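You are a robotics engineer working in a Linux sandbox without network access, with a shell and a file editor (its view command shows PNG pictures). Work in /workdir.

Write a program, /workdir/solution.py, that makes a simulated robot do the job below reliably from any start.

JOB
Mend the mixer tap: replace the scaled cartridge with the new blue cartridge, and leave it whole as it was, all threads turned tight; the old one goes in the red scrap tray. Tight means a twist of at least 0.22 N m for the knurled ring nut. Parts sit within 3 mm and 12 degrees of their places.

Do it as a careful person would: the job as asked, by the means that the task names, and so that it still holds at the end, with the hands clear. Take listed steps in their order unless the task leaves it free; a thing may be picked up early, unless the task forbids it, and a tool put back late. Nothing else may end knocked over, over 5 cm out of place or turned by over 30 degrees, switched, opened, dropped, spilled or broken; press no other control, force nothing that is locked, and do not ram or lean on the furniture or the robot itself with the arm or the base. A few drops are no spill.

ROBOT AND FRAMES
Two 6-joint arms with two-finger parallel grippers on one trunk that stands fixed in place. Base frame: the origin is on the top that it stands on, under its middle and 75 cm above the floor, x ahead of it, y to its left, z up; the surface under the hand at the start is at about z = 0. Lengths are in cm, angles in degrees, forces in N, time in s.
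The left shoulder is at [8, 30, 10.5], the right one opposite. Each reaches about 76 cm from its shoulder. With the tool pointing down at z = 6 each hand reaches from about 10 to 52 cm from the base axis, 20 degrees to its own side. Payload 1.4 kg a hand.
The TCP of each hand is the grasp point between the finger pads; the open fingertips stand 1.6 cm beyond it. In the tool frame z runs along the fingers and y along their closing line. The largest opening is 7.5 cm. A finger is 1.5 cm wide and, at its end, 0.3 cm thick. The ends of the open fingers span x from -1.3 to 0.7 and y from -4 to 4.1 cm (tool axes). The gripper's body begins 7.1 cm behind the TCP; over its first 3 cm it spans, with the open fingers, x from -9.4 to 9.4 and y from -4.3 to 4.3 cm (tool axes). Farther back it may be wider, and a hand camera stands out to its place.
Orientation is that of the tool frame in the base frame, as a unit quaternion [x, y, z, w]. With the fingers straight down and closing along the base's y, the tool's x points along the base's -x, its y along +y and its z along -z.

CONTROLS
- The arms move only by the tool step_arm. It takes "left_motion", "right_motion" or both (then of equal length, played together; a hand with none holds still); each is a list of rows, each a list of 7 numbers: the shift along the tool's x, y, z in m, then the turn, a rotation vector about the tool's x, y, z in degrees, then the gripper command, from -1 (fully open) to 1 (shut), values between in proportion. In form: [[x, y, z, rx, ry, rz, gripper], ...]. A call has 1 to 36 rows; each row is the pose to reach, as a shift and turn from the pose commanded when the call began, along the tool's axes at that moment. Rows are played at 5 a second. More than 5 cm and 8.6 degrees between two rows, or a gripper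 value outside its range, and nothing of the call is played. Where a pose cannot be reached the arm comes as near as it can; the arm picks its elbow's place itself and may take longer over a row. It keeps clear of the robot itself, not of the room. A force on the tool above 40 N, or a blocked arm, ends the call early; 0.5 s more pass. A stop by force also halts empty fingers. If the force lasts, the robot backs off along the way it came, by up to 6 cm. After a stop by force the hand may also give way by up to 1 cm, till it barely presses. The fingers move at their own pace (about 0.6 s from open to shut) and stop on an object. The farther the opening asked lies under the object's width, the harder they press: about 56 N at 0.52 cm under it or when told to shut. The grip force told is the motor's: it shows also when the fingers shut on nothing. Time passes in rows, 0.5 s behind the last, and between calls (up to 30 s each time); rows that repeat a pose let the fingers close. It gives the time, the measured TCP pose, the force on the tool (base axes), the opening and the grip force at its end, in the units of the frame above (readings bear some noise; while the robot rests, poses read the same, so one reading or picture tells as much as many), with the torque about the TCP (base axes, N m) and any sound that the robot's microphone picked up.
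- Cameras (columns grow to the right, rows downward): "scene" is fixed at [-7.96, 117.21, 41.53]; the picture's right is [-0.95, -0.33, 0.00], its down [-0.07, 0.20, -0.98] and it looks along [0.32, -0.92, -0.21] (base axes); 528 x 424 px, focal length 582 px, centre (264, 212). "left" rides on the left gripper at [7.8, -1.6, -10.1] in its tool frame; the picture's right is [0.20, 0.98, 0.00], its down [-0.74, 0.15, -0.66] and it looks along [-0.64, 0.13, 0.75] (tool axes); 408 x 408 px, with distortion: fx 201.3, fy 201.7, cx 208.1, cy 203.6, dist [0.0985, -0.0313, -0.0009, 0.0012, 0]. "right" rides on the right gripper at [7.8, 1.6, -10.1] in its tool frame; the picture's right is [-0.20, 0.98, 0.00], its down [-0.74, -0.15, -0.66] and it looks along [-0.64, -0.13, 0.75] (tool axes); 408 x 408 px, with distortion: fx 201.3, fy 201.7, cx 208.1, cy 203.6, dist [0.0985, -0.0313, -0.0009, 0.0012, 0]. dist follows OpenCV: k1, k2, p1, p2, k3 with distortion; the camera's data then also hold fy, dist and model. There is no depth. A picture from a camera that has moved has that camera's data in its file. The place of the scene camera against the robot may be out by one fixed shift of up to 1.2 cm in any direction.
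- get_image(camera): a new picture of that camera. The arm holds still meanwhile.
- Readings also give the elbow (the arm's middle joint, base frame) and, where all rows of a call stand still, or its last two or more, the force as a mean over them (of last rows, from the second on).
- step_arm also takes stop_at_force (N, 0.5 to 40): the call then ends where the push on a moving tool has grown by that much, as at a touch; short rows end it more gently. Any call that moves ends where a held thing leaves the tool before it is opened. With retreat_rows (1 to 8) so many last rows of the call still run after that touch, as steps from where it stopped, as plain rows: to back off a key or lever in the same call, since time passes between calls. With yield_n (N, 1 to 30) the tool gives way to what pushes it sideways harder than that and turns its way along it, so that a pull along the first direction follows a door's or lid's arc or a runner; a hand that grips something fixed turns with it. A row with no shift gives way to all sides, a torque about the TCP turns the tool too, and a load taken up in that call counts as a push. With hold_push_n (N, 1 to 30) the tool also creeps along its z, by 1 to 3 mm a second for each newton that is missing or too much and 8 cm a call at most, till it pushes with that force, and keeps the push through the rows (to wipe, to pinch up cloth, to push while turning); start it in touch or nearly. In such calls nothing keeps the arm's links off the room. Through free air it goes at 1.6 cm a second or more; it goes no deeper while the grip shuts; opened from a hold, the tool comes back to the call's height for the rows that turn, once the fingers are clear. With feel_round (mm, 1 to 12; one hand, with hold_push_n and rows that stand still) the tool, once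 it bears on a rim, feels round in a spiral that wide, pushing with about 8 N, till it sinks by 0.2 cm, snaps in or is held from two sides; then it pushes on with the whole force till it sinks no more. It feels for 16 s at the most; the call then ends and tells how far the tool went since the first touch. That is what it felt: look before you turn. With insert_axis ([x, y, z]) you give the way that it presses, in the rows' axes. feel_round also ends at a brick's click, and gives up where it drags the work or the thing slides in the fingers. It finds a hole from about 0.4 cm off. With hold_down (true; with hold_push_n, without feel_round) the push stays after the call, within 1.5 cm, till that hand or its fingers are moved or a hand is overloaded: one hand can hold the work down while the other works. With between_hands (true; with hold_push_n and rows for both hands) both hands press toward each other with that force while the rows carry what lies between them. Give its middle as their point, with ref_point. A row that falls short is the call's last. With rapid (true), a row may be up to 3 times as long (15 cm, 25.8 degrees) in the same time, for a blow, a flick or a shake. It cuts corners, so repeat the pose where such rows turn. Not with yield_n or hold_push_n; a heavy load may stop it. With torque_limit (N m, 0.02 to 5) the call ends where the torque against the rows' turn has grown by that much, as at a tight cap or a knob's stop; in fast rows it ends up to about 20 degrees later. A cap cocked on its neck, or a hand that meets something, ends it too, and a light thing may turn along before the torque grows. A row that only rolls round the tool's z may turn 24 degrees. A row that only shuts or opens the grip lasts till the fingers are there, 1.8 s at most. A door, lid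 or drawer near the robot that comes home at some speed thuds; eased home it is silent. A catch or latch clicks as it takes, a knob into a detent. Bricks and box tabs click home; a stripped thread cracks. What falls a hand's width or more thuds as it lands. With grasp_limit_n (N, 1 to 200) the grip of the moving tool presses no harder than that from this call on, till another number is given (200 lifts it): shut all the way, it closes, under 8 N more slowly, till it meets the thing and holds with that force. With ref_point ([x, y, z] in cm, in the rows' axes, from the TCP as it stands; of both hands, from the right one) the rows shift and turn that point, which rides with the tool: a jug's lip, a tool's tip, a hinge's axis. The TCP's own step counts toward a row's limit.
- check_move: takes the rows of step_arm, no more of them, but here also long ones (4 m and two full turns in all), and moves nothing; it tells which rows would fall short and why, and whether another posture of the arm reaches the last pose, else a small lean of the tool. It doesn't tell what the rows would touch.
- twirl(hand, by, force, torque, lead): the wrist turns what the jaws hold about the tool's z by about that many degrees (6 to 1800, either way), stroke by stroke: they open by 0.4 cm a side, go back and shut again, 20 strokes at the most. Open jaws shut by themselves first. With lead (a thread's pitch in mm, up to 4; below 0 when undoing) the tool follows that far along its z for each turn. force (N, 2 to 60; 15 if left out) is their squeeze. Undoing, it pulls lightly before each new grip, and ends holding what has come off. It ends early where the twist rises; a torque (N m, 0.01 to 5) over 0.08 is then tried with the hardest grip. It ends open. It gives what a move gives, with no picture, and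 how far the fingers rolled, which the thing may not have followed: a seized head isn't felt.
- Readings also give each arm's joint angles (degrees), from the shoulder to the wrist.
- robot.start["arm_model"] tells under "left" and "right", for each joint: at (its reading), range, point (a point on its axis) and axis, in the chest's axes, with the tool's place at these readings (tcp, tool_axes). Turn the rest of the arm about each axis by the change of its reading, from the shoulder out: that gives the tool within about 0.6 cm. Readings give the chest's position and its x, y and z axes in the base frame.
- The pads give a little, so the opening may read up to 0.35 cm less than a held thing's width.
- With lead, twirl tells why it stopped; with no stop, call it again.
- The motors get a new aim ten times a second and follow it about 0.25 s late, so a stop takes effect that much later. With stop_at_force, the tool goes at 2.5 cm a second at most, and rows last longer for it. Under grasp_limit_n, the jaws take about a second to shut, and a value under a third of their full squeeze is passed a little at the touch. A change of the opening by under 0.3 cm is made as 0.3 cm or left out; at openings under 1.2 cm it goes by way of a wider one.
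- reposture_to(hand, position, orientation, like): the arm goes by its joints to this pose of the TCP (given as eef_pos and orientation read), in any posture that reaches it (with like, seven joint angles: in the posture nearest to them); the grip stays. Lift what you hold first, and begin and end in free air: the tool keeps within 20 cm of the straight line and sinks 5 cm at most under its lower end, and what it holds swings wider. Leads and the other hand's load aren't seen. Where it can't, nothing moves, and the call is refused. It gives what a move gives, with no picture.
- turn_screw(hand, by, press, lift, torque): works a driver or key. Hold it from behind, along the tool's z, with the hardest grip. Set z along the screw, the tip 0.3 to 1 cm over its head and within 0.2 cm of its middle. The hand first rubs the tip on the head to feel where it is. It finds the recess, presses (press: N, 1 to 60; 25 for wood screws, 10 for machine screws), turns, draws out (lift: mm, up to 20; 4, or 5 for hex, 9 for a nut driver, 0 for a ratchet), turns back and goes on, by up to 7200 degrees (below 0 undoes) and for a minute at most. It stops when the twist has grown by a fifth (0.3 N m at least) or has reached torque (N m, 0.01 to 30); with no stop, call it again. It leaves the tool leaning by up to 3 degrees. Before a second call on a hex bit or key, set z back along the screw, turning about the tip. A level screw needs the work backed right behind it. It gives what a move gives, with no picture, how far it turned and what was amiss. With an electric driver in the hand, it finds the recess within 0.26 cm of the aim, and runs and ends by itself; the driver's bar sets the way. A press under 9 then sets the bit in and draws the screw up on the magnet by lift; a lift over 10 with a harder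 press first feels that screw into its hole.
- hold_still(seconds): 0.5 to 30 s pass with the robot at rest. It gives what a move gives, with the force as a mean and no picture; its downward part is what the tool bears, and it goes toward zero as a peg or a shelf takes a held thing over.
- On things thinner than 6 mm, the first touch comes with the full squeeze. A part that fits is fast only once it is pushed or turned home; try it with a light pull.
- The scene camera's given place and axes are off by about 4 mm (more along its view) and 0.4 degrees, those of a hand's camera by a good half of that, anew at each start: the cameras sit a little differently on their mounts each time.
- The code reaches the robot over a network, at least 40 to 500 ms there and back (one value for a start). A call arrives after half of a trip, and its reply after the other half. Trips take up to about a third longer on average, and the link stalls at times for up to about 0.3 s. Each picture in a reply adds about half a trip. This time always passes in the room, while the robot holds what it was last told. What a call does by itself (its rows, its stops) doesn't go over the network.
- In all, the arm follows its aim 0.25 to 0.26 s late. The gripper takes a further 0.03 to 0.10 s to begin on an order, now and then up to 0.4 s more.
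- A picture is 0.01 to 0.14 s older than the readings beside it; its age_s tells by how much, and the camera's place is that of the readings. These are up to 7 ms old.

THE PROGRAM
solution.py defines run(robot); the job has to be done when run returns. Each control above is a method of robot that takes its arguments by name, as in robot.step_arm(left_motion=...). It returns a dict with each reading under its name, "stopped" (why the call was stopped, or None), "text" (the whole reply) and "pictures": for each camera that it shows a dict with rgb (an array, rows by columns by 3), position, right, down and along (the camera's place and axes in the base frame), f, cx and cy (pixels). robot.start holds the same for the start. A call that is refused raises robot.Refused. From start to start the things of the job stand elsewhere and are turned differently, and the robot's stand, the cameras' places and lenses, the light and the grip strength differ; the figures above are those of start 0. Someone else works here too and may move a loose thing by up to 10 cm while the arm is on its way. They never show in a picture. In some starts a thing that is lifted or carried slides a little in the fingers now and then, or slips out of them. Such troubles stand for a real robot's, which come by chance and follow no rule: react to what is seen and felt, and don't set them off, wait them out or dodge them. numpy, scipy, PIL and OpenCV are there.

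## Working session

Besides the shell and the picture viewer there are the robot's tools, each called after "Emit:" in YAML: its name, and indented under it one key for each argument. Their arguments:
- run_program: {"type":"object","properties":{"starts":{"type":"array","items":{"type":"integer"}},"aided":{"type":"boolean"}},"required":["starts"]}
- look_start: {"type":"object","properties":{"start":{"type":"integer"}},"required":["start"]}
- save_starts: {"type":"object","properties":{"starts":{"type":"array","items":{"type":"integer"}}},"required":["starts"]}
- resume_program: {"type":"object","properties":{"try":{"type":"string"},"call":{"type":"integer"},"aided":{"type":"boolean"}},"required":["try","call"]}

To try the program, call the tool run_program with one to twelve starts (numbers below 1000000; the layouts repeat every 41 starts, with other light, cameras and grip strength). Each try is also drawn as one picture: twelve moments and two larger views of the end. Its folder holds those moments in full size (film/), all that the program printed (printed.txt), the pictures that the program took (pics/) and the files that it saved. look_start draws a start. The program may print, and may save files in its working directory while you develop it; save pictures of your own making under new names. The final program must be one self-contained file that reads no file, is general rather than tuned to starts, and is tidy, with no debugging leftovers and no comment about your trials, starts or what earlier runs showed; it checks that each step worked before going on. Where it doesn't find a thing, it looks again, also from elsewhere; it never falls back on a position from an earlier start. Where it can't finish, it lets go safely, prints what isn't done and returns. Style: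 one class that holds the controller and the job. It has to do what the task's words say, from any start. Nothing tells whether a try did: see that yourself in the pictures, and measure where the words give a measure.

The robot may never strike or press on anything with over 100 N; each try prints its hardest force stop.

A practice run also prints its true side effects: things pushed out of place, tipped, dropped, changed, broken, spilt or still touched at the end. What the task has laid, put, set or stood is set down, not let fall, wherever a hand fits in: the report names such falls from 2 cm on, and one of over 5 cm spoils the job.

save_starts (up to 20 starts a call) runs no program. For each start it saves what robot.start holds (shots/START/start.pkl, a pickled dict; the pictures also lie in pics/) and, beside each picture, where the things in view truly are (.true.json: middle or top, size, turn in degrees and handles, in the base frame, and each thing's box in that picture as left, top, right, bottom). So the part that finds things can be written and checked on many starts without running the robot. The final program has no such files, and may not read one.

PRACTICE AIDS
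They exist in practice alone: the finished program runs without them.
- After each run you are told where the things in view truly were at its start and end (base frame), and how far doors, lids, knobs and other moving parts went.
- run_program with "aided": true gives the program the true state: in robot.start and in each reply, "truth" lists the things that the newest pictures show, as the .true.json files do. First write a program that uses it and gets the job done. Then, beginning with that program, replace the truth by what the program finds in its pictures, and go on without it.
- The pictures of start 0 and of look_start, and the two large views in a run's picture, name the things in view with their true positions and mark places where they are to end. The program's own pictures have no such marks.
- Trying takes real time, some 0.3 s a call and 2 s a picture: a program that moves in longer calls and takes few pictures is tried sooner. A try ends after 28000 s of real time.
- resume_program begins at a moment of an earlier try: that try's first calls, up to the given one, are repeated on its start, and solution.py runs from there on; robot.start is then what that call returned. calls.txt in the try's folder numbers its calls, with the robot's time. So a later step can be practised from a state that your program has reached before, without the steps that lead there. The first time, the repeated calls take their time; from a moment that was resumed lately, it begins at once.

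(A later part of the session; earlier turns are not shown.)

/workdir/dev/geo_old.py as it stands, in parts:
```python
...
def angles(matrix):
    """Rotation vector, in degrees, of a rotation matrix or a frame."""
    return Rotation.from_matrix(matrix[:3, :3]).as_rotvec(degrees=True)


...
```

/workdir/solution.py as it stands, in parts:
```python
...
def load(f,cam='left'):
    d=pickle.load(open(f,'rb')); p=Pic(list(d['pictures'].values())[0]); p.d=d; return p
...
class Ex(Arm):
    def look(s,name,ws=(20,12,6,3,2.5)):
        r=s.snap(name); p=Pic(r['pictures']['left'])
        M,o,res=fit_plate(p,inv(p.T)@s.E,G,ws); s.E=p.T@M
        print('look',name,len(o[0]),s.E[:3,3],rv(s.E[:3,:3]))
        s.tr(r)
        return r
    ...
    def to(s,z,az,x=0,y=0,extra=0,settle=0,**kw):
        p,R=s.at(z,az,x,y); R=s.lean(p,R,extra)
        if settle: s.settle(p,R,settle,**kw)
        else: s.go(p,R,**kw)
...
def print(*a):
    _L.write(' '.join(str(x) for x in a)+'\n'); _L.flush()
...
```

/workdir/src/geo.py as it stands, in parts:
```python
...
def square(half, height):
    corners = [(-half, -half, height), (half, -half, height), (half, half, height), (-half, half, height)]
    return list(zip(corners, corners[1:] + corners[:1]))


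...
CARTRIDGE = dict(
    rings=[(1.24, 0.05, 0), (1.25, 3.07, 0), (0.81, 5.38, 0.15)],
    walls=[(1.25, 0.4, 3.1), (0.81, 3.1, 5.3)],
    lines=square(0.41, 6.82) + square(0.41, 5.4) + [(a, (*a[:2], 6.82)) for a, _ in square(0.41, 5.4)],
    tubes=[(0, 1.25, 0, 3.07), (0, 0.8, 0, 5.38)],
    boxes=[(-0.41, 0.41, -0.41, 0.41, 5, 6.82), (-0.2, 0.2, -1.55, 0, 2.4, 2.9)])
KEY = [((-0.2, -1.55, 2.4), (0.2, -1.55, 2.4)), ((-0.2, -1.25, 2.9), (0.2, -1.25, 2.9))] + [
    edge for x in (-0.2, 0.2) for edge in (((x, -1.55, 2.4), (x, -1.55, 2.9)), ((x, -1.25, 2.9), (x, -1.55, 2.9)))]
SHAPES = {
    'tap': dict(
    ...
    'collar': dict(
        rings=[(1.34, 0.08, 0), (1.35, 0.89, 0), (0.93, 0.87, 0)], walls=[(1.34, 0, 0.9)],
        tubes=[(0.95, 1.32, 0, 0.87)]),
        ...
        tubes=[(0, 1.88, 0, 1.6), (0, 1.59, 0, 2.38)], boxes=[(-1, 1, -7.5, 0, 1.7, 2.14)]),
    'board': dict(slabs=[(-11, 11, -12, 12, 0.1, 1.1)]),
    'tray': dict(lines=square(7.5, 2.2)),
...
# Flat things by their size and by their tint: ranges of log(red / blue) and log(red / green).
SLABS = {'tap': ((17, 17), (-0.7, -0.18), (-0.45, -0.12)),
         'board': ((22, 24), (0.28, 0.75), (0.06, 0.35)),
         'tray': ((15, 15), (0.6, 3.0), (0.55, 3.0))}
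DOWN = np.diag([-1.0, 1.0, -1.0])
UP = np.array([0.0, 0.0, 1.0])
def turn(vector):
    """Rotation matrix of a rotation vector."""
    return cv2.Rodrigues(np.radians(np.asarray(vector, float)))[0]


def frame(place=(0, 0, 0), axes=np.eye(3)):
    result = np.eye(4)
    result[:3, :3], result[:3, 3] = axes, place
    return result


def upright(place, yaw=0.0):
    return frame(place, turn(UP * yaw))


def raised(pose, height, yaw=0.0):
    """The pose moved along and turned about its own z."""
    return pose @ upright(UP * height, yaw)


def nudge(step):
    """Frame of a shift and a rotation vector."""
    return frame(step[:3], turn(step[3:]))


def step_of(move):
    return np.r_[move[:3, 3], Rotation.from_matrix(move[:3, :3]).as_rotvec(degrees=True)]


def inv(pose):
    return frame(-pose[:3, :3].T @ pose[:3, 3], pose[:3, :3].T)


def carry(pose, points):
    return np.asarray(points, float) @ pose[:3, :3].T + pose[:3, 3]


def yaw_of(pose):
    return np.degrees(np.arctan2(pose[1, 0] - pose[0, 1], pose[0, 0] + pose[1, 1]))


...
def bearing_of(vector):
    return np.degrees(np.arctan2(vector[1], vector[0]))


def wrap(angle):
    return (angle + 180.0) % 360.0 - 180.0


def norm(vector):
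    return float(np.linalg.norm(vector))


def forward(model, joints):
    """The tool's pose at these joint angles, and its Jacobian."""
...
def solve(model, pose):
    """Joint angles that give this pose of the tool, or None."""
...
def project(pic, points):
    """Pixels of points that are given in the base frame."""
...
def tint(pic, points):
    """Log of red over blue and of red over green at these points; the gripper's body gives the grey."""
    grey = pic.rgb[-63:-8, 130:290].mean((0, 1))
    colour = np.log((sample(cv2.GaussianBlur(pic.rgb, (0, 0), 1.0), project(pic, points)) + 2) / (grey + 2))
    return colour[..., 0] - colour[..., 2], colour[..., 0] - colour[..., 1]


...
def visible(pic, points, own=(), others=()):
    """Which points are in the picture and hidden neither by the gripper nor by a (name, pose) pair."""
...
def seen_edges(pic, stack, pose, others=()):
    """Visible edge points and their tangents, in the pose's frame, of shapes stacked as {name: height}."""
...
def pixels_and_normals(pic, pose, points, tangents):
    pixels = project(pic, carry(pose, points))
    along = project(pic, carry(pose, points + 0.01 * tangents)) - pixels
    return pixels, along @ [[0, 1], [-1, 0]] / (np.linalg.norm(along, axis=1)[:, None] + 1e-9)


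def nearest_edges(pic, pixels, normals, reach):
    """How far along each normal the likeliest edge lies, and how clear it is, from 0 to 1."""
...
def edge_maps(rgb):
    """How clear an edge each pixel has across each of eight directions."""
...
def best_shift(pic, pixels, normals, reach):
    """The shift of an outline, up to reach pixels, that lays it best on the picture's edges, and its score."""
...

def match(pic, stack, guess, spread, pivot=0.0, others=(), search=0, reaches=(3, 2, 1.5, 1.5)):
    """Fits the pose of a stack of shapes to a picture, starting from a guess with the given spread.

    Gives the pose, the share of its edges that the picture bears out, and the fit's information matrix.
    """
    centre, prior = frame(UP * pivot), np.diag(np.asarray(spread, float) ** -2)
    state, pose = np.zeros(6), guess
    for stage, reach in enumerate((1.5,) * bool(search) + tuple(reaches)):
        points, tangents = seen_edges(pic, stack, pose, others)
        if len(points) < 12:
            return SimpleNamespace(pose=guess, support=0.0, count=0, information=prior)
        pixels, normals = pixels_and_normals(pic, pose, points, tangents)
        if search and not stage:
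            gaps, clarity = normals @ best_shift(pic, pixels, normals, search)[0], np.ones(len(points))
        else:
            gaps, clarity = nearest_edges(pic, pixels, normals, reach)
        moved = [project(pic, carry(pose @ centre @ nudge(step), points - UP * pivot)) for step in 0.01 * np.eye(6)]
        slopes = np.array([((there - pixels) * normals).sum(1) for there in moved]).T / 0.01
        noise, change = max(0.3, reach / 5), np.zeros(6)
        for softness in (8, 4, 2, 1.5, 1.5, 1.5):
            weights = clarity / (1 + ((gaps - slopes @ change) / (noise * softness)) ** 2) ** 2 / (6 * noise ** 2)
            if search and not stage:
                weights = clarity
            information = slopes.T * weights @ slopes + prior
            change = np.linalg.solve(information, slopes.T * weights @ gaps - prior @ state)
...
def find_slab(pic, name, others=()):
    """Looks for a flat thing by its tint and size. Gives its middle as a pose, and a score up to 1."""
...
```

View /workdir/dev/a.png

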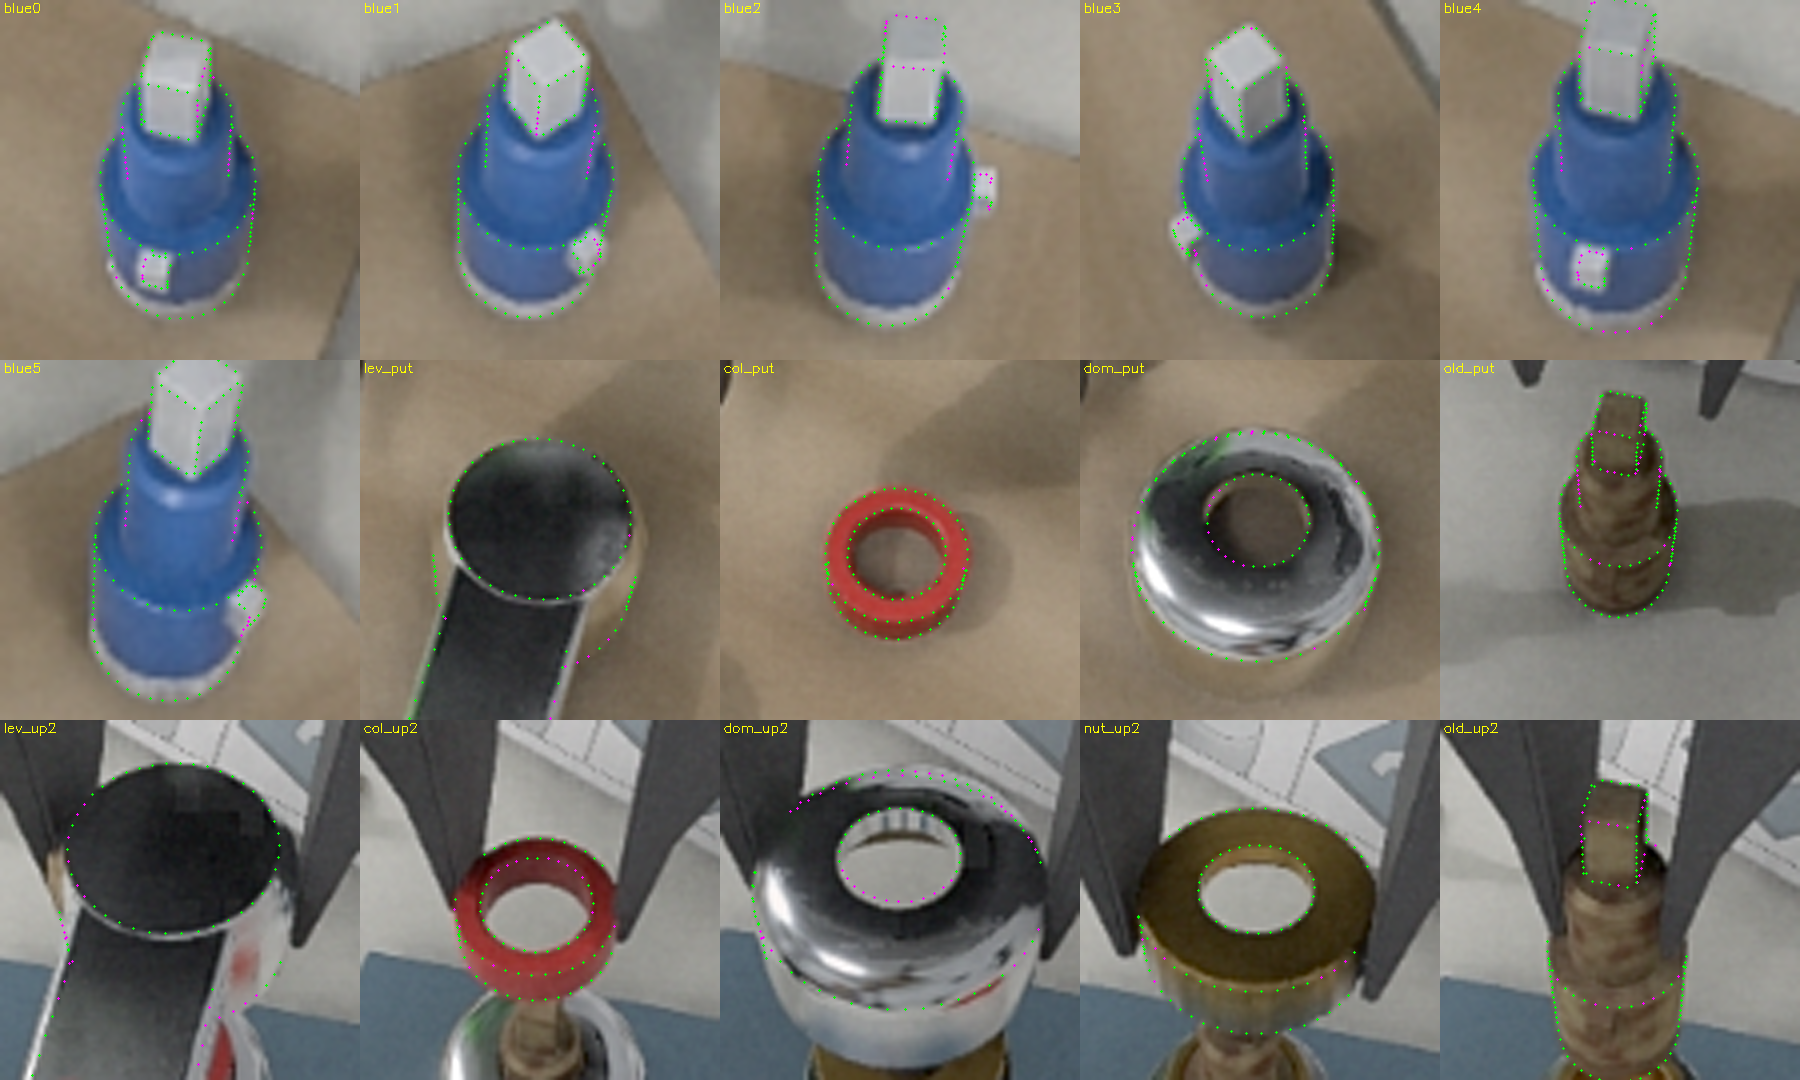

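```bash
cd /workdir && python3 - <<'P'
s=open('src/geo.py').read()
s=s.replace("""    rings=[(1.24, 0.05, 0), (1.25, 3.07, 0), (0.81, 5.38, 0.15)],
    walls=[(1.25, 0.4, 3.1), (0.81, 3.1, 5.3)],
    lines=square(0.41, 6.82) + square(0.41, 5.4) + [(a, (*a[:2], 6.82)) for a, _ in square(0.41, 5.4)],
    tubes=[(0, 1.25, 0, 3.07), (0, 0.8, 0, 5.38)],
    boxes=[(-0.41, 0.41, -0.41, 0.41, 5, 6.82), (-0.2, 0.2, -1.55, 0, 2.4, 2.9)])
KEY = [((-0.2, -1.55, 2.4), (0.2, -1.55, 2.4)), ((-0.2, -1.25, 2.9), (0.2, -1.25, 2.9))] + [
    edge for x in (-0.2, 0.2) for edge in (((x, -1.55, 2.4), (x, -1.55, 2.9)), ((x, -1.25, 2.9), (x, -1.55, 2.9)))]
""","""    rings=[(1.24, 0.05, 0), (1.25, 3.07, 0), (0.84, 5.38, 0.15)],
    walls=[(1.26, 0.4, 3.1), (0.84, 3.1, 5.3)],
    lines=square(0.42, 6.82) + square(0.42, 5.4) + [(a, (*a[:2], 6.82)) for a, _ in square(0.42, 5.4)],
    tubes=[(0, 1.25, 0, 3.07), (0, 0.82, 0, 5.38)],
    boxes=[(-0.42, 0.42, -0.42, 0.42, 5, 6.82), (-0.24, 0.24, -1.6, 0, 2.4, 2.95)])
KEY = [((-0.25, -1.6, 2.4), (0.25, -1.6, 2.4)), ((-0.25, -1.25, 2.95), (0.25, -1.25, 2.95))] + [
    edge for x in (-0.25, 0.25) for edge in (((x, -1.6, 2.4), (x, -1.6, 2.95)), ((x, -1.25, 2.95), (x, -1.6, 2.95)))]
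""")
s=s.replace("(0.93, 0.87, 0)], walls=[(1.34, 0, 0.9)]","(0.93, 0.87, 0), (0.95, 0.02, 0)], walls=[(1.34, 0, 0.9)]")
s=s.replace("""    'board': dict(""","""    'plate': dict(slabs=[(-8.5, 8.5, -8.5, 8.5, 0.15, 1.1)]),
    'board': dict(""")
s=s.replace("SLABS = {'tap': ((17","SLABS = {'plate': ((17")
s=s.replace("def match(pic, stack, guess, spread, pivot=0.0, others=(), search=0, reaches=(3, 2, 1.5, 1.5)):","def match(pic, stack, guess, spread, centre=np.eye(4), others=(), search=0, reaches=(3, 2, 1.5, 1.5)):")
s=s.replace("""    Gives the pose, the share of its edges that the picture bears out, and the fit's information matrix.
    \"\"\"
    centre, prior = frame(UP * pivot), np.diag(np.asarray(spread, float) ** -2)
""","""    The spread holds for shifts along and turns about the axes of centre, a frame within the stack.
    Gives the pose, the share of its edges that the picture bears out, and the fit's information matrix.
    \"\"\"
    prior = np.diag(np.asarray(spread, float) ** -2)
""")
s=s.replace("moved = [project(pic, carry(pose @ centre @ nudge(step), points - UP * pivot)) for step in 0.01 * np.eye(6)]","moved = [project(pic, carry(pose @ centre @ nudge(step) @ inv(centre), points)) for step in 0.01 * np.eye(6)]")
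open('src/geo.py','w').write(s)
P
cat > src/job.py <<'P'


def part(seat, entry, guided, width, hold, squeeze, keyed=False):
    """A part's height on the tap, the height it must clear, how far above its seat it must stay upright,
    its width where it is gripped, the height of the grip on it, and the grip's force in N."""
    return SimpleNamespace(seat=seat, entry=entry, guided=guided, width=width, hold=hold, squeeze=squeeze, keyed=keyed)


PARTS = {
    'old cartridge': part(6.7, 9.7, 3.3, 1.6, 5.15, 45),
    'new cartridge': part(6.7, 9.7, 3.8, 1.6, 5.15, 45, keyed=True),
    'nut': part(8.77, 13.55, 2.3, 3.9, 1.8, 30),
    'dome': part(8.55, 13.55, 2.0, 4.5, 1.85, 30),
    'collar': part(10.78, 13.55, 1.5, 2.55, 1.72, 15),
    'lever': part(12.0, 13.55, 2.3, 3.7, 1.8, 45, keyed=True),
}
JOINTS = [0, 1, 3, 4, 5, 6]
CLEAR = 18.0
PITCH = 0.15
WAIST = frame(UP * 10)
BOARD_TOP, TRAY_FLOOR = 1.1, 0.4


def grip_on(name, azimuth, lean=0.0):
    """The tool's pose in a part's frame when it grips that part."""
    return upright(UP * PARTS[name].hold, azimuth) @ frame(axes=turn([0, -lean, 0]) @ DOWN) @ frame([0.1, 0, 0])


def at_height(pose, height):
    return frame([*pose[:2, 3], height], pose[:3, :3])


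def levelled(pose, height=0.0):
    return upright([*pose[:2, 3], height], yaw_of(pose))


class TapRepair:
    """The controller of the two arms, and the job. A step that fails raises RuntimeError."""

    def __init__(self, robot):
        self.robot, self.reading = robot, robot.start
        self.fitted = {'tap': 0.0}
        self.fitted.update((name, PARTS[name].seat) for name in ('old cartridge', 'nut', 'dome', 'collar', 'lever'))
        self.loose = {}
        self.holding = self.held = None
        self.arms = {hand: self.prepare_arm(hand) for hand in ('right', 'left')}

    # Readings and pictures

    def prepare_arm(self, hand):
        given, chest = self.robot.start['arm_model'][hand], np.array(self.robot.start['chest position'])
        axis = np.array(given['axis'])[JOINTS]
        model = SimpleNamespace(
            at=np.array(given['at'])[JOINTS], range=np.array(given['range'])[JOINTS],
            axis=axis / np.linalg.norm(axis, axis=1)[:, None], point=np.array(given['point'])[JOINTS] + chest,
            tool=frame(given['tcp'] + chest, Rotation.from_matrix(np.transpose(given['tool_axes'])).as_matrix()))
        arm = self.arm = SimpleNamespace(hand=hand, model=model, base=model.point[0] * [1, 1, 0], offset=np.zeros(6),
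                                         bias=np.zeros(6), grip=-1.0, pictures=[], places={}, mount_support=0.0)
        arm.command = self.joints()
        first = self.robot.start['pictures'][hand]
        arm.mount = arm.given_mount = inv(forward(model, arm.command)[0]) @ self.camera_pose(first)
        self.fit_mount(self.picture(first))
        return arm

    def read(self, key):
        return np.array(self.reading[f'{self.arm.hand}_{key}'], float)

    def joints(self):
        return solve(self.arm.model, frame(self.read('eef_pos'), Rotation.from_quat(self.read('orientation')).as_matrix()))

    def pose_at(self, joints):
        """Where the tool truly is when the joints read these angles."""
        return forward(self.arm.model, joints + self.arm.offset)[0]

    def tool(self):
        return self.pose_at(self.joints())

    @staticmethod
    def camera_pose(data):
        axes = np.transpose([data['right'], data['down'], data['along']])
        return frame(data['position'], Rotation.from_matrix(axes).as_matrix())

    def picture(self, data=None):
        arm = self.arm
        data = data or self.robot.get_image(camera=arm.hand)['pictures'][arm.hand]
        pic = SimpleNamespace(rgb=np.float32(data['rgb']), focal=np.array([data['f'], data.get('fy', data['f'])]),
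                              centre=np.array([data['cx'], data['cy']]), dist=data.get('dist', np.zeros(5)),
                              opening=float(self.read('grip_width')),
                              joints=solve(arm.model, self.camera_pose(data) @ inv(arm.given_mount)))
        pic.edges = edge_maps(pic.rgb)
        arm.pictures = arm.pictures[-7:] + [pic]
        return self.placed(pic)

    def placed(self, pic):
        pic.tool = self.pose_at(pic.joints)
        pic.pose = pic.tool @ self.arm.mount
        return pic

    def fit_mount(self, pic):
        """Corrects the camera's place on the hand by the outline of the open fingers."""
        arm = self.arm
        fit = match(pic, {'fingers': 0.0}, pic.tool, [0.3] * 6, arm.mount, reaches=(12, 8, 5, 3, 2, 1.5))
        if fit.support > max(arm.mount_support + 0.1, 0.5):
            arm.mount, arm.mount_support = inv(fit.pose) @ pic.pose, fit.support
        note('mount', arm.hand, arm.mount[:3, 3], fit.support)  #DBG
        self.placed(pic)

    # Motion

    def joints_for(self, pose, margin=2.0):
        """The readings at which the tool truly has this pose, or None if it is out of reach."""
        model = self.arm.model
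        joints = solve(model, pose)
        if joints is not None:
            joints = joints - self.arm.offset
            if (joints > model.range[:, 0] + margin).all() and (joints < model.range[:, 1] - margin).all():
                return joints
        return None

    def leaned(self, pose):
        """The readings for this pose, with the tool leaning outward as little as its reach demands."""
        across = np.cross(pose[:3, 3] - self.arm.base, UP)
        for lean in np.r_[0:10, 10:62:2]:
            joints = self.joints_for(frame(pose[:3, 3], turn(across / norm(across) * lean) @ pose[:3, :3]))
            if joints is not None:
                return joints
        raise RuntimeError('a place is out of reach')

    def line(self, start, end):
        step = step_of(inv(start) @ end)
        count = int(max(norm(step[:3]) / 1.5, norm(step[3:]) / 20)) + 1
        return [self.leaned(start @ nudge(step * k / count)) for k in range(1, count + 1)]

    def play(self, path, pace=3.0, swing=8.0, **options):
        """Moves through a list of joint readings, by at most pace and swing in a row. Tells what stopped it."""
        arm, rows = self.arm, []
        last = arm.command
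        for joints in path:
            joints = np.clip(joints + arm.bias, arm.model.range[:, 0] + 0.4, arm.model.range[:, 1] - 0.4)
            count = 1
            while True:
                between = np.linspace(last, joints, count + 1)
                poses = [forward(arm.model, each)[0] for each in between]
                steps = [step_of(inv(a) @ b) for a, b in zip(poses, poses[1:])]
                excess = max(max(norm(step[:3]) / pace, norm(step[3:]) / swing) for step in steps)
                if excess <= 1:
                    break
                count = int(np.ceil(count * excess))
            rows += zip(between[1:], poses[1:])
            last = joints
        rows.append(rows[-1])
        while rows:
            origin = inv(forward(arm.model, arm.command)[0])
            steps = [step_of(origin @ pose) for _, pose in rows[:36]]
            steps = steps[:next((k for k, step in enumerate(steps) if norm(step[3:]) > 171), 36)]
            motion = [[*map(float, step[:3] / 100), *map(float, step[3:]), arm.grip] for step in steps]
            self.reading = self.robot.step_arm(**{f'{arm.hand}_motion': motion}, **options)
            arm.command, rows = rows[len(steps) - 1][0], rows[len(steps):]
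            text, stopped = self.reading['text'], self.reading['stopped']
            trace(self, len(steps))  #DBG
            if stopped or 'out of reach' in text or 'commanded pose is now' in text:
                arm.command, rows = self.joints(), []
            if self.holding and self.read('grip_width') < PARTS[self.holding].width - 0.8:
                self.lose_hold()
        return stopped

    def glide(self, goal, **options):
        """Moves the tool in a straight line."""
        return self.play(self.line(self.pose_at(self.arm.command - self.arm.bias), goal), **options)

    def travel(self, goal, opening=None):
        """Moves the tool by way of a height that clears everything on the table."""
        here = self.tool()
        self.arm.bias = np.zeros(6)
        if opening is not None:
            self.arm.grip = max(-1.0, 1 - 2 * opening / 7.5)
        start, end = (at_height(pose, max(pose[2, 3], CLEAR)) for pose in (here, goal))
        rise, top = self.line(here, start), self.leaned(end)
        count = int(np.abs(top - rise[-1]).max() / 20) + 1
        over = [self.pose_at(joints) for joints in np.linspace(rise[-1], top, count + 1)[1:-1]]
        over = [self.leaned(at_height(pose, max(pose[2, 3], CLEAR))) for pose in over]
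        if self.play(rise + rise[-1:] + over + [top, top] + self.line(end, goal)):
            raise RuntimeError('the arm was stopped on its way')

    def trim(self, goal, gain=0.7):
        """Shifts the commands against the joints' friction, by how far the tool rests from goal."""
        self.arm.bias = np.clip(self.arm.bias + gain * (self.leaned(goal) - self.joints()), -2.0, 2.0)

    def settle(self, goal, within=0.08):
        self.glide(goal, pace=1.0)
        for _ in range(4):
            error = step_of(inv(self.pose_at(self.leaned(goal))) @ self.tool())
            if norm(error[:3]) < within and norm(error[3:]) < 0.7:
                break
            self.trim(goal)
            self.play([self.leaned(goal)])

    def stay(self, rows=3, **options):
        self.play([self.arm.command - self.arm.bias] * rows, **options)

    def view(self, point, height=25.0, back=7.0, azimuth=0.0):
        """Takes a picture of a spot on the table from above."""
        outward = point - self.arm.base
        distance = norm(outward[:2])
        back = np.clip(back, distance - 32, distance - 17) if height > 22 else back
        self.travel(upright([*point[:2], height], bearing_of(outward) + azimuth) @ frame([-back, 0, 0], DOWN),
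                    opening=None if self.holding else 7.5)
        return self.picture()

    def rest(self):
        """Takes the hand up and to its own side."""
        side = np.sign(self.arm.base[1])
        self.travel(upright(self.arm.base + UP * 22, 25 * side) @ frame([20, 0, 0], DOWN), opening=7.5)

    # Finding things

    def in_hand(self, pic):
        return [(self.holding, pic.tool @ self.held)] if self.holding else []

    def on_tap(self):
        tap = self.arm.places.get('plate')
        return [] if tap is None else [(name, raised(tap, height)) for name, height in self.fitted.items()]

    def stack_of(self, slab):
        return self.fitted if slab == 'plate' else {slab: 0.0}

    def find_flat(self, slab):
        """Searches the table for the tap's plate, the board or the tray. Gives the picture and the fit."""
        arm = self.arm
        hints = sorted((find_slab(self.placed(pic), slab) for pic in arm.pictures), key=lambda hint: -hint[1])
        spots = [pose[:3, 3] for pose, score in hints[:1] if score > 0.28]
        spots += [arm.places[slab][:3, 3]] if slab in arm.places else []
        spots += [carry(upright(arm.base, -np.sign(arm.base[1]) * bearing), [reach, 0, 0])
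                  for reach in (32, 45) for bearing in (40, 5, 65, -25)]
        for spot in spots:
            for _ in range(2):
                pic = self.view(spot)
                rough, score = find_slab(pic, slab, self.in_hand(pic))
                note('slab', slab, rough[:2, 3], yaw_of(rough), score)  #DBG
                if score < 0.28 or norm(rough[:2, 3] - spot[:2]) < 6:
                    break
                spot = rough[:3, 3]
            if score > 0.35:
                doubt = (2, 2, 0.3, 0.6, 0.6, 6) if arm.offset.any() else (2, 2, 2, 4, 4, 6)
                flat = match(pic, {slab: 0.0}, rough, doubt, others=self.in_hand(pic), reaches=(14, 9, 6, 3)).pose
                shift = frame([0, 1.5 * (slab == 'plate'), 0])
                fits = [match(pic, self.stack_of(slab), raised(flat, 0, yaw) @ shift, doubt, WAIST, self.in_hand(pic),
                              reaches=(4, 3, 2, 1.5) if slab == 'plate' else (9, 5, 3, 2)) for yaw in (0, 90, 180, 270)]
                fit = max(fits, key=lambda each: each.support)
                note('fits', [round(each.support, 2) for each in fits], fit.pose[:3, 3], yaw_of(fit.pose))  #DBG
                show(pic, self.stack_of(slab), fit, self.in_hand(pic))  #DBG
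                if fit.support > 0.45:
                    arm.places[slab] = fit.pose
                    return pic, fit
        raise RuntimeError(f'the {slab} was not found')

    def calibrate(self):
        """Finds the tap and, from several views of it, how far the joints' readings are off."""
        arm = self.arm
        pic, fit = self.find_flat('plate')
        guess = np.r_[np.zeros(6), fit.pose[:2, 3], 0, yaw_of(fit.pose)]
        spread = np.array([1.5, 1.5, 1.5, 4, 4, 4, 10, 10, 0.15, 20])
        views, state = [], guess

        def misfit(values):
            tap = inv(upright(values[6:9], values[9]) @ WAIST)
            errors = [weight @ step_of(tap @ forward(arm.model, joints + values[:6])[0] @ seen @ WAIST)
                      for joints, seen, weight in views]
            return np.concatenate(errors + [(values - guess) / spread])

        for stance in ((21, 4, -50), (19, 3, -100), (19, 3, 0), (19, 3, 100), (20, 4, 50), (18, -1, 0), None):
            if fit.support > 0.5:
                noise = np.linalg.inv(fit.information) + np.diag([0.04] * 3 + [0.1] * 3) ** 2
                views.append((pic.joints, inv(pic.tool) @ fit.pose, np.linalg.cholesky(np.linalg.inv(noise)).T))
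                state = least_squares(misfit, state, loss='soft_l1', f_scale=2).x
                arm.offset, arm.places['plate'] = state[:6], upright(state[6:9], state[9])
                note('calib', state, np.abs(misfit(state)).max(), fit.support)  #DBG
            if stance:
                pic = self.view(arm.places['plate'][:3, 3], *stance)
                fit = match(pic, self.fitted, arm.places['plate'], (1, 1, 1, 2, 2, 4), WAIST, search=22,
                            reaches=(7, 5, 3, 2, 1.5, 1.5))
                show(pic, self.fitted, fit)  #DBG
        if len(views) < 5 or np.abs(misfit(state)).max() > 6:
            raise RuntimeError('the views of the tap do not agree')

    def track(self, slab, pic):
        """Updates the place of the tap, the board or the tray from a picture. Tells if it is still there."""
        guess = levelled(self.arm.places[slab])
        for search in (6, 25):
            fit = match(pic, self.stack_of(slab), guess, (0.6, 0.6, 0.15, 0.2, 0.2, 2), WAIST, self.in_hand(pic), search)
            if fit.support > 0.55:
                break
        note('track', slab, step_of(inv(guess @ WAIST) @ fit.pose @ WAIST), 'support', fit.support, fit.count)  #DBG
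        show(pic, self.stack_of(slab), fit, self.in_hand(pic))  #DBG
        if fit.support > 0.45:
            self.arm.places[slab] = fit.pose
        return fit.support > 0.45

    def tap_in(self, pic):
        """The tap's pose by this picture; if it has gone, it is searched for and the step fails."""
        if not self.track('plate', pic):
            self.find_flat('plate')
            raise RuntimeError('the tap has moved')
        return self.arm.places['plate']

    def looks_like(self, name, pic, pose):
        """Whether the colour at this pose is that of the part."""
        radius, height, low, high = {'new cartridge': (1.0, 3.07, -3, -0.15), 'old cartridge': (1.0, 3.07, 0.1, 0.7),
                                     'collar': (1.15, 0.9, 0.6, 3), 'nut': (1.5, 1.35, 0.1, 0.7)}.get(name, (1.3, 2.3, -0.3, 0.13))
        theta = np.radians(np.arange(0, 360, 15))
        points = carry(pose, np.c_[radius * np.cos(theta), radius * np.sin(theta), height + 0 * theta])
        points = points[visible(pic, points, [(name, pose)])]
        note('  tint', name, np.median(tint(pic, points), 1) if len(points) else None)  #DBG
        return len(points) > 3 and low < np.median(tint(pic, points)[1]) < high

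    def spot_part(self, name, pic, guess, search=14):
        """The pose of a loose part that stands near guess, or None."""
        fit = match(pic, {name: 0.0}, guess, (1, 1, 0.12, 0.4, 0.4, 4), frame(UP), self.in_hand(pic), search)
        note('spot', name, fit.pose[:3, 3], yaw_of(fit.pose), 'moved', step_of(inv(guess) @ fit.pose)[:3], 'support', fit.support, fit.count)  #DBG
        show(pic, {name: 0.0}, fit, self.in_hand(pic))  #DBG
        return fit.pose if fit.support > 0.55 and self.looks_like(name, pic, fit.pose) else None

    def ground_at(self, point):
        """The height of the surface under a point."""
        for slab, top, middle in (('board', BOARD_TOP, 0), ('plate', 1.1, -1.5), ('tray', TRAY_FLOOR, 0)):
            if slab in self.arm.places:
                local = carry(inv(levelled(self.arm.places[slab])), point)[:2] - [0, middle]
                if (np.abs(local) < np.array(SLABS[slab][0]) / 2).all():
                    return top
        return 0.0

    def scan_for(self, name, pic, middle, span):
        """Searches a picture for a standing part, within span of middle."""
        shape = {'lever': 'hub', 'new cartridge': 'old cartridge'}.get(name, name)
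        known = [pose[:2, 3] for other, pose in self.loose.items() if other != name] + [pose[:2, 3] for _, pose in self.on_tap()[:1]]
        found = []
        for x in np.arange(-span, span + 0.1, 2.5):
            for y in np.arange(-span, span + 0.1, 2.5):
                place = middle + [x, y, 0]
                guess = upright([*place[:2], self.ground_at(place)])
                points, tangents = seen_edges(pic, {shape: 0.0}, guess, self.in_hand(pic))
                if len(points) > 35:
                    found.append((best_shift(pic, *pixels_and_normals(pic, guess, points, tangents), 12)[1], guess))
        fits = []
        for _, guess in sorted(found, key=lambda each: -each[0])[:25]:
            pose = match(pic, {shape: 0.0}, guess, (2, 2, 0.05, 0.1, 0.1, 20), frame(UP), self.in_hand(pic), 12, (2, 1.5)).pose
            if all(norm(pose[:2, 3] - place) > 2 for place in known) and self.looks_like(name, pic, pose):
                known.append(pose[:2, 3])
                turned = [levelled(raised(pose, 0, yaw), self.ground_at(pose[:3, 3]))
                          for yaw in (range(0, 360, 5) if PARTS[name].keyed else [0])]
                guess = max(turned, key=lambda each: edge_score(pic, name, each, self.in_hand(pic)))
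                fits.append(match(pic, {name: 0.0}, guess, (1, 1, 0.12, 0.4, 0.4, 4), frame(UP), self.in_hand(pic), 3))
        note('scan', name, [(fit.pose[:2, 3], round(yaw_of(fit.pose)), round(fit.support, 2)) for fit in fits])  #DBG
        return [fit.pose for fit in sorted(fits, key=lambda each: -each.support) if fit.support > 0.55]

    def find_part(self, name, near):
        """Searches for a loose part around a point, and confirms it by a closer look."""
        outward = upright(near, bearing_of(near - self.arm.base))
        for shift in ((0, 0), (-3, 12), (-3, -12), (10, 0), (-10, 0)):
            middle = carry(outward, [*shift, 0])
            for guess in self.scan_for(name, self.view(middle, 19.0, 4.0), middle, 12.5)[:2]:
                pose = self.spot_part(name, self.view(guess[:3, 3], 15.0, 1.0), guess)
                if pose is not None:
                    self.loose[name] = pose
                    return
        raise RuntimeError(f'the {name} was not found')

    def pose_of(self, name):
        return raised(self.arm.places['plate'], self.fitted[name]) if name in self.fitted else self.loose[name]

    def sight(self, name):
        """Looks at a part that is to be gripped; if it has gone, it is searched for and the step fails."""
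        pic = self.picture()
        if name in self.fitted:
            self.tap_in(pic)
        else:
            last = self.loose[name]
            pose = self.spot_part(name, pic, levelled(last, self.ground_at(last[:3, 3])))
            if pose is None:
                self.find_part(name, last[:3, 3])
                raise RuntimeError(f'the {name} has moved')
            self.loose[name] = pose
        return self.pose_of(name)

    def check_held(self, pic):
        """Measures how the held part sits between the fingers."""
        name, pads = self.holding, inv(self.held) @ frame(UP * 0.8)
        for spread, search in (((0.12, 0.05, 0.12, 0.6, 1.5, 2), 5), ((0.5, 0.08, 0.5, 1.5, 12, 8), 20)):
            fit = match(pic, {name: 0.0}, pic.tool @ self.held, spread, pads, self.on_tap(), search,
                        (3, 2, 1.5, 1.5) if search < 10 else (8, 5, 3, 2, 1.5))
            if fit.support > 0.55:
                break
        note('held', name, step_of(inv(pic.tool @ self.held @ pads) @ fit.pose @ pads), 'support', fit.support, fit.count)  #DBG
        show(pic, {name: 0.0}, fit, self.on_tap())  #DBG
        if fit.support < 0.42:
            raise RuntimeError(f'the {name} is not seen between the fingers')
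        self.held = inv(pic.tool) @ fit.pose

    # Gripping and setting down

    def effort(self, pose, rise, grip):
        """How awkward it is to hold a part by this grip from a pose up to rise above it."""
        joints = [self.joints_for(raised(pose, height) @ grip, 3.5) for height in (rise, 0)]
        return np.inf if joints[0] is None or joints[1] is None else abs(joints[0][5]) / 15

    def best_grip(self, name, source, rise, target=None, target_rise=0.0):
        """The grip that leans least and lets a part go up from source and down to target. Gives its cost too."""
        azimuths = np.array([60, 75, 90, 105, 120, 270] if name == 'lever' else range(0, 360, 15))
        best = np.inf, None
        for lean in (0,) if name == 'nut' else range(0, 42, 3):
            if lean >= best[0]:
                break
            grips = [grip_on(name, azimuth, lean) for azimuth in azimuths]
            costs = lean + np.array([self.effort(source, rise, grip) for grip in grips])
            if target is not None:
                later = np.array([self.effort(target, target_rise, grip) for grip in grips])
                costs += later if PARTS[name].keyed else later.min()
            if PARTS[name].keyed:
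                costs += np.abs(wrap(azimuths - 90)) / 8
            if costs.min() < best[0]:
                best = costs.min(), grips[costs.argmin()]
        return best

    def best_turn(self, target, rise):
        """The target, turned about its axis as suits the arm that holds a part."""
        return min((raised(target, 0, yaw) for yaw in range(0, 360, 15)),
                   key=lambda pose: self.effort(pose, rise, inv(self.held)))

    def close(self, name, squeeze=None):
        self.arm.grip = 1.0
        self.stay(6, grasp_limit_n=squeeze or PARTS[name].squeeze)
        if abs(self.read('grip_width') - PARTS[name].width) > 0.4:
            self.open(PARTS[name].width + 2)
            raise RuntimeError(f'the fingers missed the {name}')

    def open(self, opening):
        self.holding = None
        self.arm.grip = max(-1.0, 1 - 2 * opening / 7.5)
        self.stay(3)

    def come_to(self, name, grip):
        """Brings the open fingers round a part, looking on the way."""
        self.travel(raised(self.pose_of(name), 3.5) @ grip, opening=PARTS[name].width + 2.2)
        for _ in range(3):
            before = self.pose_of(name)
            pose = self.sight(name)
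            if norm(pose[:2, 3] - before[:2, 3]) < 0.6:
                break
            self.glide(raised(pose, 3.5) @ grip)
        self.glide(raised(pose, 0.6) @ grip, pace=1.0)
        self.trim(raised(pose, 0.6) @ grip)
        self.settle(pose @ grip, 0.12)
        self.centre_on(name, grip)

    def centre_on(self, name, grip):
        goal = self.sight(name) @ grip
        if norm(goal[:3, 3] - self.tool()[:3, 3]) > 0.12:
            self.settle(goal, 0.1)

    def take_hold(self, name, squeeze=None):
        self.close(name, squeeze)
        self.holding, self.held = name, inv(self.tool()) @ self.pose_of(name)
        self.held[1, 3] -= carry(self.held, UP * (PARTS[name].hold - 0.8))[1]

    def grasp(self, name, grip):
        if grip is None:
            raise RuntimeError(f'the {name} is out of reach')
        note('GRASP', name, step_of(grip @ frame(axes=DOWN)))  #DBG
        self.come_to(name, grip)
        self.take_hold(name)

    def lose_hold(self):
        name, self.holding = self.holding, None
        raise RuntimeError(f'the {name} slipped out of the fingers')

    def height_over(self, target):
        return (inv(target) @ self.tool() @ self.held)[2, 3]

    def sink(self, target, free, give, lowest=-0.8):
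        """Lowers the held part toward target till the tool lags by give. Above free it meets nothing."""
        height = self.height_over(target)
        while height > lowest - give:
            height -= 0.3
            stopped = self.glide(raised(target, height) @ inv(self.held))
            actual = self.height_over(target)
            note('  sink', height, actual, step_of(inv(target) @ self.tool() @ self.held))  #DBG
            if stopped or actual - height > give and actual < free or self.read('contact_force')[2] > 32:
                break
            if actual > free:
                self.trim(raised(target, height) @ inv(self.held), 0.6)
        return actual

    def unload(self, target):
        """Takes the push off the held part where it has got to."""
        self.glide(raised(target, self.height_over(target) + 0.03) @ inv(self.held), pace=0.4)

    def let_go(self, rise=3.5):
        width = PARTS[self.holding].width
        self.open(width + 1.4)
        self.glide(frame(UP * rise) @ self.tool(), pace=1.0)

    def set_down(self, target):
        name = self.holding
        self.travel(raised(target, 1.6) @ inv(self.held))
        self.check_held(self.picture())
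        self.settle(raised(target, 1.0) @ inv(self.held), 0.15)
        if self.sink(target, 0.4, 0.27) > 0.6:
            raise RuntimeError(f'something is in the way of the {name}')
        self.unload(target)
        self.loose[name] = self.tool() @ self.held
        self.let_go()

    def free_spot(self):
        """A pose on the board for the held part, away from the other parts and from the tap."""
        name, arm = self.holding, self.arm
        pic = self.view(arm.places['board'][:3, 3], 20.0, 3.0)
        if not self.track('board', pic):
            self.find_flat('board')
        if 'new cartridge' in self.loose and name != 'new cartridge':
            last = self.loose['new cartridge']
            pose = self.spot_part('new cartridge', pic, levelled(last, self.ground_at(last[:3, 3])))
            if pose is None:
                self.find_part('new cartridge', last[:3, 3])
            else:
                self.loose['new cartridge'] = pose
        board = levelled(arm.places['board'], BOARD_TOP)
        taken = [(arm.places['plate'][:2, 3], 15.0), (carry(arm.places['plate'], [0, -9, 0])[:2], 10.0), (arm.base[:2], 18.0)]
        for other, pose in self.loose.items():
            if other != name:
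                taken.append((pose[:2, 3], 10.0 if 'cartridge' in other else 7.0))
                taken += [(carry(pose, [0, -6, 0])[:2], 6.0)] * (other == 'lever')
        best = -np.inf, None
        for x in np.arange(-7.5, 7.6, 1):
            for y in np.arange(-8.5, 8.6, 1):
                place = carry(board, [x, y, 0])
                pose = upright(place, bearing_of(place - arm.base) - yaw_of(inv(self.held)[:3, :3] @ DOWN))
                ends = [place, carry(pose, [0, -6, 0])] if name == 'lever' else [place]
                room = min(norm(end[:2] - point) - (gap if k == 0 else gap - 5) for k, end in enumerate(ends) for point, gap in taken)
                score = min(room, 0.5) * 10 - abs(norm((place - arm.base)[:2]) - 27) / 6 + norm([x, y]) / 4
                if score > best[0]:
                    best = score, pose
        note('spot for', name, best[0], best[1][:3, 3])  #DBG
        return best[1]

    def park(self):
        name = self.holding
        self.set_down(self.free_spot())
        self.sight(name)

    # Work on the tap

    def draw_off(self, name):
        """Pulls the held part up until it is clear of the tap."""
        tap, spec = self.arm.places['plate'], PARTS[name]
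        guided = self.glide(raised(tap @ self.twist_held(tap), spec.seat + spec.guided) @ inv(self.held), pace=0.25)
        if guided or self.height_over(tap) < spec.seat + spec.guided - 1.0:
            raise RuntimeError(f'the {name} does not come off')
        del self.fitted[name]
        self.glide(raised(tap @ self.twist_held(tap), max(spec.entry + 1.5, self.height_over(tap))) @ inv(self.held), pace=0.6)
        pic = self.picture()
        self.check_held(pic)
        self.track('plate', pic)

    def twist_held(self, tap):
        return upright([0, 0, 0], yaw_of(inv(tap) @ self.tool() @ self.held))

    def strokes(self):
        """The grips on the nut at the two ends of a turning stroke, as azimuths on the tap."""
        tap = self.arm.places['plate']
        middle = bearing_of(tap[:3, 3] - self.arm.base) - yaw_of(tap)
        return middle - 84, middle + 84

    def turn_about_tap(self, start, end, height, rise=0.0, **options):
        tap, count = self.arm.places['plate'], int(abs(end - start) / 16) + 1
        return self.play([self.leaned(raised(tap, height + rise * k / count) @ grip_on('nut', start + (end - start) * k / count))
                          for k in range(1, count + 1)], **options)

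    def nut_is_free(self):
        """Pulls lightly on the nut and tells if it follows."""
        start, before = self.pose_at(self.arm.command - self.arm.bias), self.tool()[2, 3]
        for pull in (0.35, 0.6, 0.85, 1.1):
            self.glide(frame(UP * pull) @ start)
            risen = self.tool()[2, 3] - before
            note('  pull', pull, risen, self.read('contact_force'))  #DBG
            if pull - risen > 0.42:
                self.glide(start)
                return False
        return True

    def unscrew(self):
        low, high = self.strokes()
        self.come_to('nut', grip_on('nut', low))
        for count in range(14):
            self.take_hold('nut')
            height, rise = self.fitted['nut'], PITCH * (high - low) / 360
            start = low
            if not count:
                for start in low + np.arange(1.5, 13, 1.5):
                    self.turn_about_tap(start - 1.5, start, height)
            self.turn_about_tap(start, high, height + 0.08, rise)
            self.fitted['nut'] = min(height + rise, PARTS['nut'].seat + 0.6)
            self.held = inv(self.tool()) @ raised(self.pose_of('nut'), 0, high - low)
            if self.nut_is_free():
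                return
            self.open(PARTS['nut'].width + 1.8)
            self.turn_about_tap(high, low, self.fitted['nut'] + 0.1)
            self.centre_on('nut', grip_on('nut', low))
        raise RuntimeError('the nut does not come off')

    def remove(self, name):
        if name == 'nut':
            self.unscrew()
        else:
            self.grasp(name, self.best_grip(name, self.pose_of(name), PARTS[name].guided)[1])
        self.draw_off(name)
        self.park()

    def scrap_cost(self, hand):
        """The cheapest way for this hand to take the old cartridge from the tap to the tray: cost, grip and place."""
        self.arm = self.arms[hand]
        places = {**self.arms['right'].places, **self.arms['left'].places, **self.arm.places}
        tray = levelled(places['tray'], TRAY_FLOOR)
        outward = tray[:3, 3] - self.arm.base
        tray[:3, 3] -= outward * [1, 1, 0] / norm(outward) * np.clip(norm(outward) - 40, 0, 2.5)
        source = raised(places['plate'], PARTS['old cartridge'].seat)
        return (*self.best_grip('old cartridge', source, PARTS['old cartridge'].guided, tray, 3.0), tray)

    def scrap(self):
        name = 'old cartridge'
        costs = {hand: self.scrap_cost(hand)[0] for hand in ('right', 'left')}
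        note('scrap costs', costs)  #DBG
        if costs['left'] > max(20, costs['right']):
            self.rest()
            self.arm = self.arms['right']
            self.calibrate()
        self.find_flat('tray')
        self.grasp(name, self.scrap_cost(self.arm.hand)[1])
        self.draw_off(name)
        self.find_flat('tray')
        self.set_down(self.best_turn(self.scrap_cost(self.arm.hand)[2], 3.0))
        self.picture()
        del self.loose[name]
        if self.arm.hand == 'right':
            self.rest()
            self.arm = self.arms['left']

    def pick_up(self, name):
        spec = PARTS[name]
        seat = raised(self.arm.places['plate'], spec.seat)
        self.grasp(name, self.best_grip(name, self.loose[name], 3.5, seat, spec.guided)[1])
        self.glide(frame(UP * 2.0) @ self.tool(), pace=0.5)
        del self.loose[name]
        self.check_held(self.picture())

    def aim(self, yaw, height):
        """Holds the part over the tap's axis at this height, correcting by what the camera shows. Gives its seat."""
        spec = PARTS[self.holding]
        for count in range(4):
            self.settle(raised(self.arm.places['plate'], height, yaw) @ inv(self.held))
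            pic = self.picture()
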